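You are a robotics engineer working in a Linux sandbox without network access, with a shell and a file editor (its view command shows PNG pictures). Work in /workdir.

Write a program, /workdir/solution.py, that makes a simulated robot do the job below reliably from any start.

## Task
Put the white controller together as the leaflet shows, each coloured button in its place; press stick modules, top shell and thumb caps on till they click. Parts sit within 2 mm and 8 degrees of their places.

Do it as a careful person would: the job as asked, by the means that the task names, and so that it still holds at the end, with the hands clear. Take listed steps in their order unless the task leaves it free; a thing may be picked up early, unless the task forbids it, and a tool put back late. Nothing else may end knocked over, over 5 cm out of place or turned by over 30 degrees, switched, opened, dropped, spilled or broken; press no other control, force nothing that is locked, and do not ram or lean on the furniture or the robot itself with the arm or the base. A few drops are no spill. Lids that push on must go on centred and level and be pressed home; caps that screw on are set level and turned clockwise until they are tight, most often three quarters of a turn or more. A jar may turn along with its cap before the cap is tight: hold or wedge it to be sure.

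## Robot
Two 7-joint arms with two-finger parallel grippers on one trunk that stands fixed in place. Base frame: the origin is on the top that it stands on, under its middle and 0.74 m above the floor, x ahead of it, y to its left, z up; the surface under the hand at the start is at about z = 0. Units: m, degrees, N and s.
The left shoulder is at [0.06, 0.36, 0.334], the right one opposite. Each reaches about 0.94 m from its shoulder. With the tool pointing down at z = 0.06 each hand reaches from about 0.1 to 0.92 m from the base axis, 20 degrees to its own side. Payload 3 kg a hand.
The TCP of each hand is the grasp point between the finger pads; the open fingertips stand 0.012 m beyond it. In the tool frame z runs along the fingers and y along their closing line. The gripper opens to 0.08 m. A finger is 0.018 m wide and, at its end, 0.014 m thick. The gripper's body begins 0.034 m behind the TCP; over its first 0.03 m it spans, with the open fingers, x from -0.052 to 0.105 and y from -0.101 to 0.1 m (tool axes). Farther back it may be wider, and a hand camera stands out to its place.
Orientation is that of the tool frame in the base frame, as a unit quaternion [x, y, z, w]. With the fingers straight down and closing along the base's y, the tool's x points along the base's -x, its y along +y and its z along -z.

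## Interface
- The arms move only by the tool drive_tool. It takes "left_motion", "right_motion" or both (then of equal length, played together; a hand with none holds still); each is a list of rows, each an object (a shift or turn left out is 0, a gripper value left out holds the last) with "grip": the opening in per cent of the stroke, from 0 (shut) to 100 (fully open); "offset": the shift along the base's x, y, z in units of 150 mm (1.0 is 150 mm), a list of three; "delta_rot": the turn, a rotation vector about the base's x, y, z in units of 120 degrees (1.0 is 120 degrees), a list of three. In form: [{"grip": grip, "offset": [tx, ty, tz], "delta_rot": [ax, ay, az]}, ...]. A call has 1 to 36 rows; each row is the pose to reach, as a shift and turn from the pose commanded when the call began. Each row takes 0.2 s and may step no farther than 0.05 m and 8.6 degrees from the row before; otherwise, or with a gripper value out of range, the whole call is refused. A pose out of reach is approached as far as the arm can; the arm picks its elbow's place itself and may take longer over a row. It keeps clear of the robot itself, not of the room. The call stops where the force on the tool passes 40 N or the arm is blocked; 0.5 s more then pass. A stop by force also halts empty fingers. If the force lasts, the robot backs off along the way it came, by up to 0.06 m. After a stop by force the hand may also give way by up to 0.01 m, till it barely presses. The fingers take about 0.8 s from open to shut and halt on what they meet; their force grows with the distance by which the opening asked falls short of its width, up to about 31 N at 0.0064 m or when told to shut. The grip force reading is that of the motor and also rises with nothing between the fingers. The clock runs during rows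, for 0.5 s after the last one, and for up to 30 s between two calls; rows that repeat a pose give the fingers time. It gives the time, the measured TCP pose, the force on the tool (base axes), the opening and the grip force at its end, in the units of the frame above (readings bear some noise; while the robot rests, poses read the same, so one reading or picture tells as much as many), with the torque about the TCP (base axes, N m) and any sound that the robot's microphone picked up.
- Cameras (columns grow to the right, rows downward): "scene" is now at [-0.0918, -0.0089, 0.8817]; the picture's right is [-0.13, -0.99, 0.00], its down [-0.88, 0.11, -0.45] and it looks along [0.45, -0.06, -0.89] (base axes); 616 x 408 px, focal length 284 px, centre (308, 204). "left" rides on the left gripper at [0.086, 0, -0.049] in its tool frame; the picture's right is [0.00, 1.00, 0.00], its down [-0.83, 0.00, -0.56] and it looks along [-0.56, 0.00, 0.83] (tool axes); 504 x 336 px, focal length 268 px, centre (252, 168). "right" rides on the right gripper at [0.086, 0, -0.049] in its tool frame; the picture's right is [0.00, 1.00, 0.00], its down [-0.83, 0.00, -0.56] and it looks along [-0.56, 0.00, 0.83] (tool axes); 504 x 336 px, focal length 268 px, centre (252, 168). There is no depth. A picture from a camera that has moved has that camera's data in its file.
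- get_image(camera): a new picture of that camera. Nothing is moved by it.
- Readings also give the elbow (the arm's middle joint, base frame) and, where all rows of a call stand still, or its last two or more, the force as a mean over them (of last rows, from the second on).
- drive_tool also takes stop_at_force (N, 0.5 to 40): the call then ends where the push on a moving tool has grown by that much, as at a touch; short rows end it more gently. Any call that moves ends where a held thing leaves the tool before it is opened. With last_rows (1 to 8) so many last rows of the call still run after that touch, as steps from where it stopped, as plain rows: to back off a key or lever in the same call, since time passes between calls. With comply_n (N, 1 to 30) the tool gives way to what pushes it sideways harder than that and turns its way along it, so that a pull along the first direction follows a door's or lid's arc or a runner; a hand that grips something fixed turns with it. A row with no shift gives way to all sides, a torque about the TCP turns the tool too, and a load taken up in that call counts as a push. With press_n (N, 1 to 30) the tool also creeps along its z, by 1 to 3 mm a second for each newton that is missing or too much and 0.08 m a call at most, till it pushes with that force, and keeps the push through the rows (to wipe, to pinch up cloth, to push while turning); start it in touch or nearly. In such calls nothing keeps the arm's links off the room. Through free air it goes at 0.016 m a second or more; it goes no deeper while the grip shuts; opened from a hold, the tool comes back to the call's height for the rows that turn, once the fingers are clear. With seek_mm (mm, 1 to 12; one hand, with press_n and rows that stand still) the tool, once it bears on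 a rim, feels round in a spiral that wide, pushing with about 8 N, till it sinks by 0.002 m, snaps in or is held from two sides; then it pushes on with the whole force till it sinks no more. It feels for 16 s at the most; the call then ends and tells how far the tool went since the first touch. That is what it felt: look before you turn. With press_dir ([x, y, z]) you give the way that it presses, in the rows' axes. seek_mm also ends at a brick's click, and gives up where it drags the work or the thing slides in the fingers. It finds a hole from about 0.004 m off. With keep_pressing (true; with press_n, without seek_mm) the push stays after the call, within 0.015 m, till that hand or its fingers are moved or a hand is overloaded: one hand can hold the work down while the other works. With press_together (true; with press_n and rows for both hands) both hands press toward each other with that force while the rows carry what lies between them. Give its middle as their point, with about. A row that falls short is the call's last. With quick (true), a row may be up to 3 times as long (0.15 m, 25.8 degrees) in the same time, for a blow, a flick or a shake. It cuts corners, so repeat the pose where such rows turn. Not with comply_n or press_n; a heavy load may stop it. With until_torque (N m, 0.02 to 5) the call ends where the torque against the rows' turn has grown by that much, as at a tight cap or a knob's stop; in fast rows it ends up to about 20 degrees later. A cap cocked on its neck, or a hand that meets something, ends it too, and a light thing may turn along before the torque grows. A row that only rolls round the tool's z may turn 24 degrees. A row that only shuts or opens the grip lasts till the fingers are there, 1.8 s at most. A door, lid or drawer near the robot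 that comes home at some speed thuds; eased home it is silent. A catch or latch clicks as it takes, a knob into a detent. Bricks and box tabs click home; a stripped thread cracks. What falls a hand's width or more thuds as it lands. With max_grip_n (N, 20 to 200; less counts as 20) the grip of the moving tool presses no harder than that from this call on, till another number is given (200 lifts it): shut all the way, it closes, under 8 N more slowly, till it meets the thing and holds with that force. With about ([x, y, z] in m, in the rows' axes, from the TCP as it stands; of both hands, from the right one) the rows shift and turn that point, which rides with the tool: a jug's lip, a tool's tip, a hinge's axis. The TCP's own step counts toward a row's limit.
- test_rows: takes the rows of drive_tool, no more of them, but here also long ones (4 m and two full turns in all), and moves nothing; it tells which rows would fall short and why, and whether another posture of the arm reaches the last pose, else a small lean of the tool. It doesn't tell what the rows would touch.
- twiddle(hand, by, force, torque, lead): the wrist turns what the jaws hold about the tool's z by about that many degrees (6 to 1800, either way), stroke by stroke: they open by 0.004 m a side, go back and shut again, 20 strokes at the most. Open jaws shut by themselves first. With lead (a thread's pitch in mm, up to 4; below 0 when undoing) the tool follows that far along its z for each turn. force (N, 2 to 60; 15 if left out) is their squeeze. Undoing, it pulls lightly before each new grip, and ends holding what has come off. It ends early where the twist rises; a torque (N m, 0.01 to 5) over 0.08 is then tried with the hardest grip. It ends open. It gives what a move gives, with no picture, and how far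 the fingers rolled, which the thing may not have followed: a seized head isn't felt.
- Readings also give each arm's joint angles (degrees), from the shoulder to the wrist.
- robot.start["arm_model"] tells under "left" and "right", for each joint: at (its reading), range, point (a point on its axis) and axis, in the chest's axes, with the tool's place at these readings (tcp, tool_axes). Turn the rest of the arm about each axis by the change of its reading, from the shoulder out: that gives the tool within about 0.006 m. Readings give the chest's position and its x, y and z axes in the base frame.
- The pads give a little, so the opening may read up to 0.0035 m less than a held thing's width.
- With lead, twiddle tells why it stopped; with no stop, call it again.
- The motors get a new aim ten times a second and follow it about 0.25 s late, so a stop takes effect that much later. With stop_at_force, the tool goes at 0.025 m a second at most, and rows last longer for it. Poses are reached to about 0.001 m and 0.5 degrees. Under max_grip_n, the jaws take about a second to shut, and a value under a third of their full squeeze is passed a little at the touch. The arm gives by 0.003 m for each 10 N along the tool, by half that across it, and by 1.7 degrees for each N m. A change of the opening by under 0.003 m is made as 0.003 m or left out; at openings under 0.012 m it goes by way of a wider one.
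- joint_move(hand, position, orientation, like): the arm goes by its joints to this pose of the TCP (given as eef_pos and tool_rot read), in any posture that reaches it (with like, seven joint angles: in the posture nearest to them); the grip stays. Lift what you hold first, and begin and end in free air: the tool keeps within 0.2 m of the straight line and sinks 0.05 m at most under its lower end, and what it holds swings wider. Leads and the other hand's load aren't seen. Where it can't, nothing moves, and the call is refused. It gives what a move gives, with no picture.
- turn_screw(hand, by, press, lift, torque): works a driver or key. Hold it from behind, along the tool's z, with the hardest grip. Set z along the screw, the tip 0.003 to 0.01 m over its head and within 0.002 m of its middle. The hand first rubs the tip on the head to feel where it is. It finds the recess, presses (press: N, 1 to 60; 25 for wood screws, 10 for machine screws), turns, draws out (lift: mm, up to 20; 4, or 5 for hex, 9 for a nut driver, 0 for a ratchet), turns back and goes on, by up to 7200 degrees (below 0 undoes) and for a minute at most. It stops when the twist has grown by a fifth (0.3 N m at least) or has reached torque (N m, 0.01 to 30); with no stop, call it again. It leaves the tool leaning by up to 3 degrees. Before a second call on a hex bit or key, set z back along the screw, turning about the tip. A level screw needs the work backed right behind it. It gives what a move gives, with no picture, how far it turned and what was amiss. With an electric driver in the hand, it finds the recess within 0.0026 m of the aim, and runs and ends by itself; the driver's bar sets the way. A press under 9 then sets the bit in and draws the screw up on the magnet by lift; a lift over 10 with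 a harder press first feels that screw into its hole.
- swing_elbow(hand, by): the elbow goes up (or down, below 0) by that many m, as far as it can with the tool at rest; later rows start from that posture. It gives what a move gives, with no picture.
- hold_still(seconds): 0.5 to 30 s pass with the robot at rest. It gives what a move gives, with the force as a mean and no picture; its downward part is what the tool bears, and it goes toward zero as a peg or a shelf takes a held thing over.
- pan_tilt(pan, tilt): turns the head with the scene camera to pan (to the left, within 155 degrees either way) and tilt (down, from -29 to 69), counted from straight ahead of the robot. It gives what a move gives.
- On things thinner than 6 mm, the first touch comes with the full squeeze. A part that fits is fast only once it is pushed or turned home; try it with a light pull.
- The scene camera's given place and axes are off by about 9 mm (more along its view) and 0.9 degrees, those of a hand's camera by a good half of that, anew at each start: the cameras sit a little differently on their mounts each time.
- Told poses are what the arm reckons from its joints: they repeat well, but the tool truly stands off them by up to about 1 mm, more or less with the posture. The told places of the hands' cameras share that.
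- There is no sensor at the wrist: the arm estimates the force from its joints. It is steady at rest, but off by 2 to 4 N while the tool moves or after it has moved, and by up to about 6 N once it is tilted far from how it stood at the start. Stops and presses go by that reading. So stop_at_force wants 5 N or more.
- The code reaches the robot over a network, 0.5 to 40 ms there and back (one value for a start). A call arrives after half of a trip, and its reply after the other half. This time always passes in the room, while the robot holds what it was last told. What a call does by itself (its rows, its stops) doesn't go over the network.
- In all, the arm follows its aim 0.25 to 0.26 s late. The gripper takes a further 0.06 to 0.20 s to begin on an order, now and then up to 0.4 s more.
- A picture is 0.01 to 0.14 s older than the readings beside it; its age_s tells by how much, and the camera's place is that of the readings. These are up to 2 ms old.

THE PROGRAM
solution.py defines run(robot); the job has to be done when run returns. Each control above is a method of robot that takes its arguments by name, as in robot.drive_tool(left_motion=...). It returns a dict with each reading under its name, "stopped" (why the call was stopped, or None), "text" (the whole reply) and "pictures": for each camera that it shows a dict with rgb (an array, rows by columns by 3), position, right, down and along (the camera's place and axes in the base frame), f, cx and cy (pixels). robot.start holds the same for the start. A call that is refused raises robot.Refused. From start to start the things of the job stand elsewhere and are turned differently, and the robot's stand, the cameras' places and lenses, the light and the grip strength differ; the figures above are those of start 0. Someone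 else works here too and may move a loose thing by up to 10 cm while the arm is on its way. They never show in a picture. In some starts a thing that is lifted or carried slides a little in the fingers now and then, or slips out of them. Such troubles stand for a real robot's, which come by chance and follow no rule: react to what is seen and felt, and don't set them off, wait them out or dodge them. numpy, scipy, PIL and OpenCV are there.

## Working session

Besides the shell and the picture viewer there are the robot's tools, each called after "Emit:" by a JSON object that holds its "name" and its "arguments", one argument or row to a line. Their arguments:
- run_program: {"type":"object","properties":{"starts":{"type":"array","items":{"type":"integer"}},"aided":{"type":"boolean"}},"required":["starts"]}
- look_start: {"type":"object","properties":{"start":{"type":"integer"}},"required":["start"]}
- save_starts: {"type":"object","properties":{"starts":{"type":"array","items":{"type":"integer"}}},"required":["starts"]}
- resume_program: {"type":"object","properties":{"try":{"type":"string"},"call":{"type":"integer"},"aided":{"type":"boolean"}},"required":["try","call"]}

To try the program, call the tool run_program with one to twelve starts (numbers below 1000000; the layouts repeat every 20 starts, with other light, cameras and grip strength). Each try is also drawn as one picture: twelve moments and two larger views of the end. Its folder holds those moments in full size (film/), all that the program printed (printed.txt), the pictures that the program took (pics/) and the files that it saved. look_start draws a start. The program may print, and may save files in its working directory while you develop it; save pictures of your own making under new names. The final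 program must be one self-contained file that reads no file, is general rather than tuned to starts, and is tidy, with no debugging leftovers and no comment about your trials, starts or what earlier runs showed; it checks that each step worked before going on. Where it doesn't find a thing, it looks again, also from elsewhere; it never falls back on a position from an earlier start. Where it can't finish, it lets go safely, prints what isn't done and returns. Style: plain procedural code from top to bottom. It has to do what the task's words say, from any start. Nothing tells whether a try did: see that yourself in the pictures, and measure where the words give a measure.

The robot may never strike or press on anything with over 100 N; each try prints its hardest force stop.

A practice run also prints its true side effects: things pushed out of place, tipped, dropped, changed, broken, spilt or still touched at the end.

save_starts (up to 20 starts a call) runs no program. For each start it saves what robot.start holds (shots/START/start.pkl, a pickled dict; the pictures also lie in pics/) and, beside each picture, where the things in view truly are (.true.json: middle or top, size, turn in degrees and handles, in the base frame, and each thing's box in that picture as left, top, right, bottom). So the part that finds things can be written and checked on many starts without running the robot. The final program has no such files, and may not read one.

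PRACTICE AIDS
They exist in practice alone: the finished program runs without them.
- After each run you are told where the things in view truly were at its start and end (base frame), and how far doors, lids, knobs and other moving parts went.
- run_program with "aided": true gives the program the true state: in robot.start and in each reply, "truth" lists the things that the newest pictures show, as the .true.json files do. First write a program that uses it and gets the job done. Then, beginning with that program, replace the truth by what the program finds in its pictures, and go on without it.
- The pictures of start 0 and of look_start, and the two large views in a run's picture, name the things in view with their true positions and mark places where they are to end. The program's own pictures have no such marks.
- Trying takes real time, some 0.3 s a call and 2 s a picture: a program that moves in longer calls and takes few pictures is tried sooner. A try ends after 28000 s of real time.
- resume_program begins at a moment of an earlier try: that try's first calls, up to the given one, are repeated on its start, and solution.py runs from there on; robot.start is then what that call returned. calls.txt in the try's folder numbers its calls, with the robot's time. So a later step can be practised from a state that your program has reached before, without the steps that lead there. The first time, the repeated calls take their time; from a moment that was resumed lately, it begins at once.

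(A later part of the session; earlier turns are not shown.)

```bash
cd /workdir && cat src/c_fit.py src/d_arm.py
```

```text
# ---------------------------------------------------------------- fitting shapes to pictures

def project(view, points):
    """Pixels of points given in the camera's frame."""
    return points[..., :2] / np.maximum(points[..., 2:], 1.0) * view.focal + view.centre


def camera_of(view):
    return view.told @ state.mount[view.camera]


def lookup(image, pixels, border=cv2.BORDER_REPLICATE):
    pixels = np.asarray(pixels, np.float32)
    if pixels.ndim == 2:
        return lookup(image, pixels[:, None], border)[:, 0]
    return cv2.remap(image, pixels, None, cv2.INTER_LINEAR, borderMode=border)


def hidden(shape, points, eye, reach=24.0):
    """Which of the points the shape hides from the eye; all in the shape's frame."""
    steps = np.r_[np.arange(0.8, 5, 0.6), np.arange(5, reach, 1.0)]
    rays = points[:, None] + unit(eye - points)[:, None] * steps[:, None]
    cells = np.clip(np.round((rays - shape.corner) / VOXEL).astype(int), 0, np.array(shape.grid.shape[::-1]) - 1)
    return shape.grid[cells[..., 2], cells[..., 1], cells[..., 0]].any(1)


def visible_edges(shape, to_camera, view, blockers=(), count=2000):
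    """Indices, pixels and picture normals of the edge samples in sight; blockers are (shape, pose in the camera)."""
    eye = inv(to_camera)[:3, 3]
    rays = eye - shape.points
    first, second = (shape.first * rays).sum(1) > 0, (shape.second * rays).sum(1) > 0
    index = np.flatnonzero((first != second) | (shape.sharp & first))
    index = index[::len(index) // (2 * count) + 1]
    index = index[~hidden(shape, shape.points[index], eye)]
    for other, pose in blockers:
        index = index[~hidden(other, apply(inv(pose) @ to_camera, shape.points[index]), inv(pose)[:3, 3], 45.0)]
    if not len(index):
        return index, np.zeros((0, 2)), np.zeros((0, 2))
    points = apply(to_camera, shape.points[index])
    pixels = project(view, points)
    along = project(view, points + 0.5 * shape.tangents[index] @ to_camera[:3, :3].T) - pixels
    keep = (lookup(view.free, pixels, cv2.BORDER_CONSTANT) > 0.99) & (points[:, 2] > 20)
    keep &= norm(along, axis=1) > 0.15 * view.focal / points[:, 2]
    return index[keep], pixels[keep], unit(along[keep])[:, ::-1] * [1, -1]


def find_edges(view, pixels, normals, reach):
    """For each pixel, how far along its normal the likeliest edge lies, and how clear it is (0 to 1)."""
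    steps = np.arange(-reach - 1, reach + 1.01, 0.5)
    spots = pixels[:, None] + normals[:, None] * steps[:, None]
    along = normals[:, None, ::-1] * [1, -1]
    profile = sum(lookup(view.tones, spots + shift * along) for shift in (-1, 0, 1)) / 3
    slope = norm(profile[:, 2:] - profile[:, :-2], axis=2)
    before, here, after = slope[:, :-2], slope[:, 1:-1], slope[:, 2:]
    steps = steps[2:-2]
    clear = here ** 2 / (here ** 2 + view.noise ** 2) * ((here >= before) & (here > after))
    best = np.argmax(clear * np.sqrt(here) * np.exp(-(steps / reach) ** 2 * 1.5), 1)
    pick = np.arange(len(pixels)), best
    fraction = (before[pick] - after[pick]) / np.minimum(before[pick] - 2 * here[pick] + after[pick], -1e-6) / 4
    return steps[best] + np.clip(fraction, -0.25, 0.25), clear[pick]


def fit_edges(shape, views, placed, spread, reaches=(5, 3, 2, 2, 1.5), blockers=None, start=None):
    """The parameters that lay the shape's edges on those in the views, the share of edges matched, and the
    parameters' uncertainty. placed(parameters, view) is the shape's pose in that camera; spread is the prior."""
    spread = np.asarray(spread, float)
    values = np.zeros(len(spread)) if start is None else np.array(start, float)
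    loose = np.flatnonzero(spread > 0)
    for reach in reaches:
        slopes, offsets, clears = [], [], []
        for view in views:
            pose = placed(values, view)
            index, pixels, normals = visible_edges(shape, pose, view, blockers(view) if blockers else ())
            if len(index) < 5:
                continue
            offset, clear = find_edges(view, pixels, normals, reach)
            moved = [project(view, apply(placed(values + 0.01 * np.eye(len(spread))[k], view), shape.points[index]))
                     for k in loose]
            slopes.append(np.stack([((m - pixels) * normals).sum(1) / 0.01 for m in moved], 1))
            offsets.append(offset)
            clears.append(clear)
        if not slopes:
            return values, 0.0, spread
        slopes, offsets, clears = np.vstack(slopes), np.concatenate(offsets), np.concatenate(clears)
        step = np.zeros(len(loose))
        for scale in (1.0, 0.6, 0.4, 0.3):
            weights = clears / (1 + ((offsets - slopes @ step) / (scale * reach)) ** 2) ** 2 * EDGE_WEIGHT
            normal = slopes.T @ (slopes * weights[:, None]) + np.diag(spread[loose] ** -2)
            step = np.linalg.solve(normal, slopes.T @ (weights * offsets) - values[loose] / spread[loose] ** 2)
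        values[loose] += step
    doubt = np.zeros(len(spread))
    doubt[loose] = np.sqrt(np.diag(inv(normal)))
    return values, float(np.mean(clears * np.exp(-((offsets - slopes @ step) / 0.9) ** 2))), doubt


def fit_pose(shape, views, pose, spread, reaches=(5, 3, 2, 2, 1.5), others=()):
    """The pose refined within the spread (three shifts, three turns, base axes), and the share of edges matched."""
    def placed(values, view):
        return inv(camera_of(view)) @ nudged(pose, values, shape.middle)

    def blockers(view):
        return [(other, inv(camera_of(view)) @ where) for other, where in others]

    values, match, _ = fit_edges(shape, views, placed, spread, reaches, blockers)
    return nudged(pose, values, shape.middle), match


def edge_field(view, blur):
    """The picture's edges as doubled-angle unit vectors, blurred by so many pixels."""
    if blur not in view.fields:
        gy, gx = np.gradient(view.tones, axis=(0, 1))
        power = (gx ** 2 + gy ** 2).sum(2)
        around = cv2.GaussianBlur(power, (0, 0), 2.0)
        weight = view.free / (0.5 * power + 0.5 * around + view.noise ** 2)
        field = np.dstack([(gx ** 2 - gy ** 2).sum(2) * weight, (2 * gx * gy).sum(2) * weight])
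        view.fields[blur] = cv2.GaussianBlur(field, (0, 0), blur)
    return view.fields[blur]


def scan(shape, views, poses, radius, step=1.0, count=120):
    """Slide each pose over the table within the radius; gives (score, pose) of each one's best place, best first."""
    line = np.arange(-int(radius / step), int(radius / step) + 1) * step
    shifts = np.array([(x, y) for x in line for y in line if np.hypot(x, y) <= radius], np.float32)
    found = []
    for pose in poses:
        scores = np.zeros(len(shifts))
        for view in views:
            to_camera = inv(camera_of(view))
            index, pixels, normals = visible_edges(shape, to_camera @ pose, view, count=count)
            if len(index) < 5:
                continue
            points = apply(to_camera @ pose, shape.points[index]).astype(np.float32)
            moved = project(view, points + (shifts @ to_camera[:3, :2].T.astype(np.float32))[:, None])
            blur = max(0.5, round(step * view.focal / points[:, 2].mean()) * 0.5)
            doubled = np.c_[normals[:, 0] ** 2 - normals[:, 1] ** 2, 2 * normals[:, 0] * normals[:, 1]]
            seen = lookup(edge_field(view, blur), moved, cv2.BORDER_CONSTANT)
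            scores += seen.reshape(len(shifts), -1) @ doubled.ravel().astype(np.float32) / len(index) / len(views)
        found.append((scores.max(), flat(*shifts[scores.argmax()]) @ pose))
    return sorted(found, key=lambda item: -item[0])


def fit_mount(hand, shape, views, pose):
    """Find how the hand's camera sits from views of one part; gives the part's pose and the share of edges matched."""
    def placed(values, view):
        return inv(view.told @ mount @ frame(values[6:9], values[9:])) @ nudged(pose, values, shape.middle)

    def misses(values):
        offsets = [project(view, apply(placed(values, view), marks)) - seen for view, seen in zip(views, targets)]
        return np.r_[np.ravel(offsets), values / spread]

    mount, marks, targets = state.mount[hand], shape.points[::60], []
    spread = np.array([8, 8, 6, 0.2, 0.2, 3, 4, 4, 6, 0.7, 0.7, 0.7])
    for view in views:
        rough = scan(shape, [view], [nudged(pose, [0, 0, z, 0, 0, yaw]) for z in (-5, 0, 5) for yaw in (-2, 0, 2)], 16)
        single = fit_pose(shape, [view], rough[0][1], [3, 3, 4, 1, 1, 2])[0]
        targets.append(project(view, apply(inv(camera_of(view)) @ single, marks)))
    start = least_squares(misses, np.zeros(12), loss='cauchy').x
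    values, match, _ = fit_edges(shape, views, placed, spread, (3, 2, 2, 1.5), start=start)
    state.mount[hand] = mount @ frame(values[6:9], values[9:])
    return nudged(pose, values, shape.middle), match
# ---------------------------------------------------------------- moving the arms

def tool_at(position, yaw, lean=0.0):
    """A tool pose with the fingers down. At yaw 0 the camera is on the robot's side; lean raises the camera."""
    return frame(position, (0, 0, yaw)) @ frame(rotvec=(0, lean, 0)) @ DOWN


def tool_pose(hand):
    pose = frame(1000 * np.array(state.reading[hand + '_eef_pos']))
    pose[:3, :3] = Rotation.from_quat(state.reading[hand + '_tool_rot']).as_matrix()
    return pose


def shoulder(hand):
    return np.array([60.0, 360.0 * SIDE[hand]])


def easy_yaw(hand, position):
    """The yaw at which the wrist is in the middle of its range."""
    return heading(position[:2] - shoulder(hand)) - 45 * SIDE[hand]


def tool_numbers(hand, pose):
    """Position, lean (as a rotation vector) and yaw, the yaw counted the way the wrist can turn."""
    axis = np.cross([0, 0, -1.0], pose[:3, 2])
    lean = unit(axis) * np.degrees(np.arctan2(norm(axis), -pose[2, 2]))
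    middle = easy_yaw(hand, pose[:3, 3])
    return np.r_[pose[:3, 3], lean, middle + wrap(yaw_of(frame(rotvec=-lean) @ pose @ DOWN) - middle)]


def way_between(hand, start, goal, step=45.0):
    first = tool_numbers(hand, start)
    change = tool_numbers(hand, goal) - first
    count = int(np.ceil(max(norm(change[:3]) / step, norm(change[3:]) / 7.8, 0.1)))
    stations = first + np.outer(np.arange(1, count + 1) / count, change)
    return [frame(numbers[:3], numbers[3:6]) @ flat(0, 0, 0, numbers[6]) @ DOWN for numbers in stations]


def rows_for(hand, poses, grip=None):
    aim = state.aim[hand]
    rows = [{'offset': list((pose[:3, 3] - aim[:3, 3]) / 150), 'delta_rot': list(rotvec_of(pose @ inv(aim)) / 120)}
            for pose in poses]
    return [dict(row, grip=float(np.clip(grip / 0.8, 0, 100))) for row in rows] if grip is not None else rows


def drive(hand, poses, grip=None, **options):
    """Play the poses, with the jaws going to grip (mm). True if the tool got to the last one."""
    for start in range(0, len(poses), 22):
        part = poses[start:start + 22]
        state.reading = state.robot.drive_tool(**{hand + '_motion': rows_for(hand, part, grip)}, **options)
        state.aim[hand] = part[-1]
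        miss = inv(part[-1]) @ tool_pose(hand)
        if state.reading['stopped'] or 'press_n' in options or norm(miss[:3, 3]) > 5 or norm(rotvec_of(miss)) > 3:
            state.aim[hand] = tool_pose(hand)
            return False
    return True


def move(hand, *goals, grip=None, step=45.0, rest=0, **options):
    poses = [state.aim[hand]]
    for goal in goals:
        poses += way_between(hand, poses[-1], goal, step)
    return drive(hand, poses[1:] + poses[-1:] * rest, grip, **options)


def shift(hand, x=0.0, y=0.0, z=0.0, **options):
    return move(hand, frame((x, y, z)) @ state.aim[hand], **options)


def opening(hand):
    return 1000 * state.reading[hand + '_finger_gap']


def hand_blocks(gap):
    """The hand as blocks (least corner, most corner) in the tool's frame; the first six are the fingers."""
    half = gap / 2
    finger = [((-9, half, -7), (9, half + 14, 12)), ((-10, half + 4, -18), (10, half + 21, -7)),
              ((-10.5, half + 4, -45), (10.5, half + 27, -18))]
    blocks = np.array(finger + [((x0, -y1, z0), (x1, -y0, z1)) for (x0, y0, z0), (x1, y1, z1) in finger]
                      + [((-22, -101, -110), (22, 101, -34)), ((-52, -18, -80), (-22, 18, -42)), ((22, -16, -85), (105, 16, -36))])
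    return blocks


def corners_of(block):
    return np.array([(x, y, z) for x in block[:, 0] for y in block[:, 1] for z in block[:, 2]])


def make_view(picture, camera):
    """A picture made ready for fitting. A hand camera's place is reckoned from the tool's reading."""
    told = frame(1000 * np.array(picture['position']))
    told[:3, :3] = Rotation.from_matrix(np.array([picture['right'], picture['down'], picture['along']]).T).as_matrix()
    tones = cv2.GaussianBlur(np.sqrt(picture['rgb'].astype(np.float32) + 4), (0, 0), 0.7)
    grain = np.median(norm(tones[1:-1, 2:] - tones[1:-1, :-2], axis=2)) / 2
    view = SimpleNamespace(camera=camera, told=told, focal=picture['f'], rgb=picture['rgb'], tones=tones, fields={},
                           centre=np.array([picture['cx'], picture['cy']]) - 0.5, noise=2.5 * grain + 0.03)
    covered = np.pad(np.zeros(np.subtract(tones.shape[:2], 2), np.uint8), 1, constant_values=1)
    if camera in SIDE:
        view.told = told @ inv(CAMERA)
        view.told[:3, 3] = tool_pose(camera)[:3, 3]
        for block in hand_blocks(opening(camera))[:6]:
            pixels = project(view, apply(inv(state.mount[camera]), corners_of(block)))
            cv2.fillConvexPoly(covered, cv2.convexHull(pixels.round().astype(np.int32)), 1)
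    view.free = 1.0 - cv2.dilate(covered, np.ones((5, 5), np.uint8)).astype(np.float32)
    return view


def photo(camera):
    return make_view(state.robot.get_image(camera=camera)['pictures'][camera], camera)


def viewing_pose(target, yaw, lean, distance, lowest=50.0):
    """The tool pose whose camera has the target in the middle of its picture."""
    pose = tool_at((0, 0, 0), yaw, lean)
    sight, lens = (pose @ CAMERA)[:3, 2:].T
    position = np.asarray(target, float) - lens - sight * distance
    return frame(position + sight * max(lowest - position[2], 0) / sight[2]) @ pose
```

```bash
cd /workdir && cat tools.py dev.py rec.py mk.sh exp/e2.py
```

```text
import pickle, cv2, numpy as np, glob, json
def load(run): 
    return pickle.load(open(glob.glob(f'/workdir/runs/{run}*/pics.pkl')[0],'rb'))
def save(name, im): cv2.imwrite('/workdir/tmp/'+name, cv2.cvtColor(np.ascontiguousarray(im), cv2.COLOR_RGB2BGR))
def up(im,k): return cv2.resize(im,None,fx=k,fy=k,interpolation=cv2.INTER_CUBIC)
def grid(ims, n):
    h=max(i.shape[0] for i in ims); w=max(i.shape[1] for i in ims)
    ims=[np.pad(i,((0,h-i.shape[0]),(0,w-i.shape[1]),(0,0))) for i in ims]
    while len(ims)%n: ims.append(np.zeros_like(ims[0]))
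    return np.vstack([np.hstack(ims[i:i+n]) for i in range(0,len(ims),n)])
def survey(s):
    return pickle.load(open(glob.glob(f'/workdir/runs/00[45]_start{s}/pics.pkl')[0],'rb'))
def truth(P):
    T=[]
    for p in P:
        for t in p['truth'] or []:
            if 'size' in t and t['centre'][0]<0.8 and not any(u['name']==t['name'] and np.linalg.norm(np.subtract(u['centre'],t['centre']))<0.004 for u in T): T.append(t)
    return T
from scipy.spatial.transform import Rotation as Rot
def campose(p, cal=None):
    C=np.array(p['position'],float); R=np.array([p['right'],p['down'],p['along']],float).T
    u,_,v=np.linalg.svd(R); R=u@v
    if cal is not None:
        C=C+R@cal[:3]; R=R@Rot.from_rotvec(cal[3:6]).as_matrix()
    return C,R
def proj(p, X, cal=None):
    C,R=campose(p,cal); q=(np.asarray(X)-C)@R
    f=p['f']; xy=q[...,:2]/q[...,2:]
    if cal is not None and len(cal)>6:
        f=f*(1+cal[6]); xy=xy*(1+cal[7]*(xy**2).sum(-1,keepdims=True))
    return xy*f+[p['cx']-.5,p['cy']-.5]
def back(p, uv, z, cal=None):
    C,R=campose(p,cal); uv=np.asarray(uv,float)
    d=np.concatenate([(uv-[p['cx']-.5,p['cy']-.5])/p['f'],np.ones(uv.shape[:-1]+(1,))],-1)@R.T
    return C+d*((z-C[2])/d[...,2])[...,None]
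def ortho(p, c, yaw, z, w, h, res, cal=None, img=None):
    """part frame: u right, v up; yaw = direction of u"""
    a=np.radians(yaw); U=np.array([np.cos(a),np.sin(a),0]); V=np.array([-np.sin(a),np.cos(a),0])
    us=(np.arange(int(round(w/res)))+.5)*res-w/2; vs=h/2-(np.arange(int(round(h/res)))+.5)*res
    X=np.array([c[0],c[1],z])+us[None,:,None]*U+vs[:,None,None]*V
    m=proj(p,X,cal).astype(np.float32)
    return cv2.remap(p['rgb'] if img is None else img,m[...,0],m[...,1],cv2.INTER_CUBIC)
def ruler(im, w, h, step=0.01):
    im=np.ascontiguousarray(im); H,W=im.shape[:2]; res=w/W
    for k in range(-int(w/2/step),int(w/2/step)+1):
        x=int(round(W/2+k*step/res-.5)); cv2.line(im,(x,0),(x,8),(255,0,0),1); cv2.putText(im,str(int(round(k*step*1000))),(x-8,20),0,0.4,(255,0,0),1)
        for j in range(-int(h/2/step),int(h/2/step)+1):
            y=int(round(H/2-j*step/res-.5)); cv2.drawMarker(im,(x,y),(255,0,0),cv2.MARKER_CROSS,5,1)
    for j in range(-int(h/2/step),int(h/2/step)+1):
        y=int(round(H/2-j*step/res-.5)); cv2.putText(im,str(int(round(j*step*1000))),(2,y+4),0,0.4,(255,0,0),1)
    return im
gam=lambda im,g=0.55:(255*(np.clip(im,0,255)/255.)**g).astype(np.uint8)
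import glob
for _f in sorted(glob.glob('/workdir/src/[0a-y]_*.py')): exec(compile(open(_f).read(),_f,'exec'))
from tools import load, save, up, grid, survey, truth, gam
import time
np.set_printoptions(precision=2,suppress=True,linewidth=200)
def mkview(p,camera=None):
    camera=camera or p.get('cam','right')
    state.reading=p['read']
    if camera!='scene' and camera+'_eef_pos' not in p['read']:
        R=np.array([p['right'],p['down'],p['along']]).T@CAMERA[:3,:3].T
        state.reading={camera+'_eef_pos':np.array(p['position'])-R@CAMERA[:3,3]/1000,camera+'_tool_rot':[0,1,0,0],camera+'_finger_gap':0.08}
    return make_view(p,camera)
def overlay(view,items,k=4,g=0.6,crop=None,pad=15):
    im=up(gam(view.rgb,g),k).copy(); allp=[]
    for shape,pose in items:
        i,px,n=visible_edges(shape,inv(camera_of(view))@pose,view); allp.append(px)
        for u,v in px: cv2.circle(im,(int(round((u+.5)*k-.5)),int(round((v+.5)*k-.5))),0 if k<4 else 1,(255,0,0),-1)
    px=np.vstack(allp)
    if len(px)==0: return im[:10,:10]
    lo=np.maximum(px.min(0)-pad,0).astype(int)*k; hi=(px.max(0)+pad).astype(int)*k
    if crop: c=px.mean(0).astype(int); lo=np.maximum(c-crop//2,0)*k; hi=lo+crop*k
    return np.ascontiguousarray(im[lo[1]:hi[1],lo[0]:hi[0]][::-1,::-1])
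def residuals(shape,views,poses,names=None,reach=2.5):
    """per edge group: best dx,dy,dz,dr"""
    data={}
    for v,pose in zip(views,poses):
        T=inv(camera_of(v))@pose; i,px,n=visible_edges(shape,T,v)
        if len(i)<5: continue
        o,c=find_edges(v,px,n,reach); out=unit((shape.first[i]+shape.second[i])*[1,1,0])
        J=np.stack([((project(v,apply(T,shape.points[i]+0.01*d))-px)*n).sum(1)/0.01 for d in (np.eye(3)[0],np.eye(3)[1],np.eye(3)[2],out)],1)
        for g in np.unique(shape.group[i]):
            m=shape.group[i]==g; data.setdefault(g,[]).append(np.c_[J[m],o[m],c[m]])
    for g in sorted(data):
        if names is not None and g//100 not in names: continue
        D=np.vstack(data[g]); J,o,c=D[:,:4],D[:,4],D[:,5]; x=np.zeros(4)
        if len(D)<15: continue
        for s in (2,1,.6,.5,.5,.5):
            w=c/(1+((o-J@x)/s)**2)**2; x=np.linalg.solve(J.T@(J*w[:,None])+np.eye(4)*2,J.T@(w*o))
        print(g//100,'side' if g%100==99 else 'z%.1f'%((g%100-4)/2),len(D),'dx,dy,dz,dr',x,'q %.2f'%w.mean())
# ---- development recorder
import pickle, time
class Recorder:
    def __init__(self, robot):
        self.robot = robot; self.start = robot.start; self.Refused = robot.Refused
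        self.pics = []; self.tag = ''; self.last = robot.start; self.truth = {}; self.n = 0
    def __getattr__(self, name):
        def call(**kw):
            reply = getattr(self.robot, name)(**kw); self.n += 1
            if name == 'get_image':
                d = dict(reply['pictures'][kw['camera']]); d.update(name=self.tag, cam=kw['camera'], truth=reply.get('truth'), call=self.n,
                    mount={k: v.copy() for k, v in state.mount.items()},
                    read={k: v for k, v in self.last.items() if k not in ('pictures', 'truth', 'text', 'arm_model')})
                self.pics.append(d)
            elif 't' in reply: self.last = reply
            return reply
        return call
    def dump(self): pickle.dump(self.pics, open('pics.pkl', 'wb'))
np.set_printoptions(precision=2, suppress=True, linewidth=200)
#!/bin/bash
# usage: mk.sh experiment.py  -> solution.py (library + recorder + experiment)
cd /workdir
(for f in src/[0a-y]_*.py; do cat $f; echo; echo; done; cat rec.py; cat $1) > solution.py
python -c "import ast;ast.parse(open('solution.py').read())"
def snap(h,name):
    state.robot.tag=name; return photo(h)
def err(h,goal):
    T=tool_pose(h); return np.r_[T[:3,3]-goal[:3,3], rotvec_of(T@inv(goal))]
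def say(h,what):
    r=state.reading
    extra={k:v for k,v in r.items() if not any(k.startswith(a) for a in ('left_','right_','chest','head','text','pictures','truth','right joints','left joints')) and v is not None}
    print('   ',what,'#%d'%state.robot.n,tool_pose(h)[:3,3],'F',r[h+'_contact_force'],'gap',r[h+'_finger_gap'],r[h+'_gripper_force'],extra)
def settle(h,goal,tol=0.3):
    for k in range(6):
        e=goal[:3,3]-tool_pose(h)[:3,3]
        if norm(e[:2])<tol and abs(e[2])<0.6: break
        shift(h,*(e*(1 if k==0 else 0.6)))
    return k
JOBS=[('battery',(402,-41,7,-107),(0,-3,2.9),90,0,4.0,46,4,0),
      ('motor',(404,40,7,18),(-58.5,-48,2.9),180,0,11,20,6,0),
      ('motor',(464,-149,7,-116),(58.5,-48,2.9),180,0,11,20,6,0),
      ('board',(273,210,7,-90),(0,0,12.4),180,20,0.8,46,6,0),
      ('module',(313,-100,7,-90),(-15,-13,16),180,0,3.5,16,3,1),
      ('module',(313,-150,7,-90),(15,-13,16),180,0,3.5,16,3,1),
      ('direction pad',(396,-294,-1,32),(-42,4,16),180,0,6,24,3,0),
      ('button pad',(373,-195,7,-90),(42,4,16),180,0,3,39,3,0),
      ('button',(486,-46,-1,-90),(42,-8.5,18),180,0,7,9,5,0),
      ('button',(469,94,7,-180),(29.5,4,18),270,-3.5,7,9,5,0),
      ('button',(462,8,7,-180),(42,16.5,18),270,-3.5,7,9,5,0),
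      ('button',(353,-90,7,-90),(54.5,4,18),180,-3.5,7,9,5,0),
      ('top shell',(419,210,7,-90),(0,0,12.6),180,0,6,58,10,1),
      ('cap',(275,-84,7,-90),(-15,-13,31),180,0,5,19,8,1),
      ('cap',(257,-150,7,-90),(15,-13,31),180,2,5,19,8,1)]
def run(robot):
    R=state.robot=Recorder(robot); state.reading=robot.start; state.aim={h:tool_pose(h) for h in SIDE}
    try: work()
    finally: R.dump()
def work():
    S=make_shapes(); h='right'
    move('left',tool_at((350,500,350),0))
    V=[]
    for yaw,lean in ((-30,0),(10,30),(90,0),(135,30),(180,0)):
        move(h,viewing_pose((325,30,15),yaw,lean,170),rest=3); V.append(snap(h,'shell'))
    base,m=fit_mount(h,S['lower shell'],V,flat(338,30,7,-90)); print('base',base[:3,3],rotvec_of(base),m,repr(state.mount[h].round(5).tolist()))
    for axis in (0,1):
        p0=tool_pose(h)[:3,3]; out=[]
        for d in [0.15]*16+[-0.15]*16:
            shift(h,*(d*np.eye(3)[axis])); out.append(tool_pose(h)[:3,3]-p0)
        print(np.array(out).T.round(1))
    placed=[]
    for n,(kind,at,seat,gyaw,off,tip,width,entry,click) in enumerate(JOBS[:6]):
        print(n,kind); shape=S[kind]; pose=flat(*at)
        G=tool_at((0,0,tip+12),gyaw)@frame((off,0,0))
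        T=pose@G; top=shape.points[:,2].max()
        move(h,frame((0,0,90-state.aim[h][2,3]))@state.aim[h],frame((0,0,90-T[2,3]))@T@frame((-40,0,0)),grip=min(width+30,80))
        move(h,frame((0,0,62-T[2,3]))@T@frame((-40,0,0)),rest=3); A=snap(h,'pickA')
        move(h,frame((0,0,top-tip+8))@T,rest=3); B=snap(h,'pickB')
        pose=scan(shape,[A,B],[pose],5)[0][1]; pose,m=fit_pose(shape,[A,B],pose,[3,3,0.5,0,0,3],(3,2,2,1.5)); print('  found',pose[:3,3],yaw_of(pose),m)
        T=pose@G
        move(h,frame((0,0,4))@T,grip=width+8,step=8); settle(h,frame((0,0,4))@T); shift(h,z=-4,step=2); k=settle(h,T,0.5); say(h,'at grasp %d %s'%(k,err(h,T)))
        C=snap(h,'open'); p2,m=fit_pose(shape,[C],pose,[1,1,0.1,0,0,1],(3,2,1.5)); print('  open',(inv(C.told)@p2)[:3,3],(inv(C.told)@pose)[:3,3],m)
        drive(h,[state.aim[h]]*2,grip=0); say(h,'closed')
        D=snap(h,'closed'); p2,m=fit_pose(shape,[D],pose,[1,1,0.1,0,0,1],(3,2,1.5)); held=inv(D.told)@p2; print('  closed',held[:3,3],yaw_of(p2)-yaw_of(D.told@DOWN),m)
        shift(h,z=10,step=4); shift(h,z=75-state.aim[h][2,3],step=20); say(h,'lifted')
        P=base@flat(*seat)@inv(held)
        move(h,frame((0,0,75-P[2,3]))@P,frame((0,0,30))@P,rest=3,step=25); say(h,'hover')
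        E=snap(h,'hover'); p3,m=fit_pose(shape,[E],E.told@held,[1,1,0.1,0.3,0.3,1],(3,2,1.5)); print('  in hand',(inv(E.told)@p3)[:3,3],rotvec_of(p3@inv(E.told@held)),m)
        p4,m=fit_pose(shape,[E],E.told@held,[1,1,1,2,2,1],(3,2,1.5)); print('  in hand free',(inv(E.told)@p4)[:3,3],rotvec_of(p4@inv(E.told@held)),m)
        ref,refpose=('board',board) if n>3 else ('lower shell',base)
        b2,m=fit_pose(S[ref],[E],refpose,[1,1,0.2,0,0,0.3],(3,2,1.5),others=[(shape,p3)]+[q for q in placed if q[0] is not S[ref] and (n<=3 or q[0] is not S['lower shell'])]); print('  ref',(b2[:3,3]-refpose[:3,3]),yaw_of(b2)-yaw_of(refpose),m)
        goal=(b2@flat(*seat[:2],3.6)) if n>3 else b2@flat(*seat)
        P=goal@inv(held)
        move(h,frame((0,0,entry+2))@P,step=8); k=settle(h,frame((0,0,entry+2))@P); say(h,'above %d %s'%(k,err(h,P)))
        ok=shift(h,z=-entry-3.5,step=0.8,stop_at_force=8); say(h,'down %s %s'%(ok,err(h,P)))
        if click:
            for k in range(4):
                shift(h,z=-2,step=0.7); say(h,'press %s'%err(h,P))
                if state.reading[h+'_contact_force'][2]>25: break
            shift(h,z=2*k+1,step=2)
        snap(h,'seated')
        drive(h,[state.aim[h]]*2,grip=width+6); say(h,'released')
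        shift(h,z=10,step=4); shift(h,z=30,step=20,rest=3); F=snap(h,'check')
        p5,m=fit_pose(shape,[F],goal,[1,1,1,1,1,2],(4,3,2,1.5)); print('  result',(inv(base)@p5)[:3,3],rotvec_of(inv(base)@p5),m)
        placed.append((shape,p5))
        if kind=='board':
            V=[F]
            for yaw,lean in ((90,30),(180,0)):
                move(h,viewing_pose((335,30,22),yaw,lean,140,70),rest=3); V.append(snap(h,'boardin'))
            board,m=fit_pose(shape,V,p5,[1,1,1,1,1,1]); print('  board',(inv(base)@board)[:3,3],rotvec_of(inv(base)@board),m)
```

```bash
cd /workdir && cat exp/e3.py; ls runs; ls runs/010_start14 | head; ls start0/pics; cat start0/pics/000_scene.json
```

```text
def snap(h,name):
    state.robot.tag=name; return photo(h)
def err(h,goal):
    T=tool_pose(h); return np.r_[T[:3,3]-goal[:3,3], rotvec_of(T@inv(goal))]
def say(h,what):
    r=state.reading
    extra={k:str(v)[:200 if k!='stopped' else 20] for k,v in r.items() if not any(k.startswith(a) for a in ('left_','right_','chest','head','text','pictures','truth','right joints','left joints','stops so')) and v is not None}
    print('   ',what,'#%d'%state.robot.n,tool_pose(h)[:3,3],'F',r[h+'_contact_force'],'gap',r[h+'_finger_gap'],r[h+'_gripper_force'],extra)
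def settle(h,goal,tol=0.3):
    for k in range(6):
        e=goal[:3,3]-tool_pose(h)[:3,3]
        if norm(e[:2])<tol and abs(e[2])<0.6: break
        shift(h,*(e*(1 if k==0 else 0.6)))
    return k
JOBS=[('battery',(402,-41,7,-107),(0,-3,2.9),90,0,4.0,46,4,0),
      ('motor',(404,40,7,18),(-58.5,-48,2.9),180,0,11,20,6,0),
      ('motor',(464,-149,7,-116),(58.5,-48,2.9),180,0,11,20,6,0),
      ('board',(273,210,7,-90),(0,0,12.4),180,20,0.8,46,6,0),
      ('module',(313,-100,7,-90),(-15,-13,16),180,0,3.5,16,3,1),
      ('module',(313,-150,7,-90),(15,-13,16),180,0,3.5,16,3,1),
      ('direction pad',(396,-294,-1,-148),(-42,4,16),180,0,6,24,3,0),
      ('button pad',(373,-195,7,-90),(42,4,16),180,0,3,39,3,0),
      ('button',(486,-46,-1,180),(42,-8.5,18),180,0,7,9,5,0),
      ('button',(469,94,7,90),(29.5,4,18),270,-3.5,7,9,5,0),
      ('button',(462,8,7,90),(42,16.5,18),270,-3.5,7,9,5,0),
      ('button',(353,-90,7,-90),(54.5,4,18),180,-3.5,7,9,5,0),
      ('top shell',(419,210,7,-90),(0,0,12.6),180,0,6,58,10,1),
      ('cap',(275,-84,7,-90),(-15,-13,31),180,0,5,19,8,1),
      ('cap',(257,-150,7,-90),(15,-13,31),180,2,5,19,8,1)]
def run(robot):
    R=state.robot=Recorder(robot); state.reading=robot.start; state.aim={h:tool_pose(h) for h in SIDE}
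    try: work()
    finally: R.dump()
def work():
    S=make_shapes(); h='right'
    state.mount[h]=np.array([[-0.01154, -0.82773, -0.56105, 80.94855], [0.99992, -0.00663, -0.01079, -4.71996], [0.00521, -0.56113, 0.82774, -46.22472], [0.0, 0.0, 0.0, 1.0]])
    base=flat(337.88,30.05,6.96,-89.89); board=base@flat(-0.2,0.58,12.3,0.2)
    placed=[(S['module'],board@flat(x,-13,3.6)) for x in (-15,15)]
    for n,(kind,at,seat,gyaw,off,tip,width,entry,click) in list(enumerate(JOBS))[6:]:
        print(n,kind); shape=S[kind]; pose=flat(*at)
        G=tool_at((0,0,tip+12),gyaw)@frame((off,0,0))
        T=pose@G; top=shape.points[:,2].max()
        move(h,frame((0,0,90-state.aim[h][2,3]))@state.aim[h],frame((0,0,90-T[2,3]))@T@frame((-40,0,0)),grip=min(width+30,80))
        move(h,frame((0,0,62-T[2,3]))@T@frame((-40,0,0)),rest=3); A=snap(h,'pickA')
        move(h,frame((0,0,top-tip+8))@T,rest=3); B=snap(h,'pickB')
        pose=scan(shape,[A,B],[pose],5)[0][1]; pose,m=fit_pose(shape,[A,B],pose,[3,3,0.5,0,0,3],(3,2,2,1.5)); print('  found',pose[:3,3],yaw_of(pose),m)
        T=pose@G
        move(h,frame((0,0,4))@T,grip=width+8,step=8); settle(h,frame((0,0,4))@T); shift(h,z=-4,step=2); k=settle(h,T,0.5); say(h,'at grasp %d %s'%(k,err(h,T)))
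        C=snap(h,'open'); p2,m=fit_pose(shape,[C],pose,[1,1,0.1,0,0,1],(3,2,1.5)); print('  open',(inv(C.told)@p2)[:3,3],(inv(C.told)@pose)[:3,3],m)
        drive(h,[state.aim[h]]*2,grip=0); say(h,'closed')
        D=snap(h,'closed'); p2,m=fit_pose(shape,[D],pose,[1,1,0.1,0,0,1],(3,2,1.5)); held=inv(D.told)@p2; print('  closed',held[:3,3],yaw_of(p2)-yaw_of(D.told@DOWN),m)
        shift(h,z=10,step=4); shift(h,z=85-state.aim[h][2,3],step=20); say(h,'lifted')
        P=base@flat(*seat)@inv(held)
        move(h,frame((0,0,85-P[2,3]))@P,frame((0,0,30))@P,rest=3,step=25); say(h,'hover')
        E=snap(h,'hover'); p3,m=fit_pose(shape,[E],E.told@held,[1,1,0.1,0.3,0.3,1],(3,2,1.5)); print('  in hand',(inv(E.told)@p3)[:3,3],rotvec_of(p3@inv(E.told@held)),m)
        p4,m=fit_pose(shape,[E],E.told@held,[1,1,1,2,2,1],(3,2,1.5)); print('  in hand free',(inv(E.told)@p4)[:3,3],rotvec_of(p4@inv(E.told@held)),m)
        ref,refpose=('lower shell',base) if n==12 else ('board',board) if n<8 else ('button pad',placed[3][1]) if n<12 else ('top shell',placed[8][1])
        b2,m=fit_pose(S[ref],[E],refpose,[1,1,0.2,0,0,0.3],(3,2,1.5),others=[(shape,p3)]+[q for q in placed if q[0] is not S[ref] and n<13]); print('  ref',(b2[:3,3]-refpose[:3,3]),yaw_of(b2)-yaw_of(refpose),m)
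        goal=b2@flat(*seat[:2],3.6) if n<8 else b2@flat(seat[0]-42,seat[1]-4,2) if n<12 else base@flat(*seat) if n==12 else b2@inv(refpose)@board@flat(*seat[:2],seat[2]-12.3)
        P=goal@inv(held)
        move(h,frame((0,0,entry+2))@P,step=8); k=settle(h,frame((0,0,entry+2))@P); say(h,'above %d %s'%(k,err(h,P)))
        ok=shift(h,z=-entry-3.5,step=0.8,stop_at_force=8); say(h,'down %s %s'%(ok,err(h,P)))
        if err(h,P)[2]>1.8 and not click:
            drive(h,[state.aim[h]]*2,press_n=8,seek_mm=2); say(h,'seek %s'%err(h,P)); print(state.reading['text'][-300:])
        if click:
            for k in range(8):
                shift(h,z=-2,step=0.7); say(h,'press %s'%err(h,P))
                if state.reading[h+'_contact_force'][2]>25: break
            shift(h,z=state.reading[h+'_contact_force'][2]/3.3,step=2)
        snap(h,'seated')
        drive(h,[state.aim[h]]*2,grip=width+6); say(h,'released')
        shift(h,z=10,step=4); shift(h,z=30,step=20,rest=3); F=snap(h,'check')
        p5,m=fit_pose(shape,[F],goal,[1,1,1,1,1,2],(4,3,2,1.5)); print('  result',(inv(base)@p5)[:3,3],rotvec_of(inv(base)@p5),m)
        placed.append((shape,p5))
        if kind=='board':
            V=[F]
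            for yaw,lean in ((90,30),(180,0)):
                move(h,viewing_pose((335,30,22),yaw,lean,140,70),rest=3); V.append(snap(h,'boardin'))
            board,m=fit_pose(shape,V,p5,[1,1,1,1,1,1]); print('  board',(inv(base)@board)[:3,3],rotvec_of(inv(base)@board),m)
002_start1
003_start0
004_start0
004_start1
004_start2
004_start3
004_start4
004_start5
004_start6
004_start7
004_start8
004_start9
005_start10
005_start11
005_start12
005_start13
005_start14
005_start15
005_start16
005_start17
005_start18
005_start19
006_start0
007_start0
008_start0
009_start14
010_start14
011_start14
calls.txt
film
film.png
pics
pics.pkl
printed.txt
solution.py
000_left.json
000_left.png
000_right.json
000_right.png
000_scene.json
000_scene.png
{"position": [-0.0918, -0.0089, 0.8817], "right": [-0.1287, -0.9917, 0.0], "down": [-0.8843, 0.1147, -0.4526], "along": [0.4488, -0.0582, -0.8917], "f": 284.2, "cx": 308.0, "cy": 204.0, "age_s": 0.074}
```

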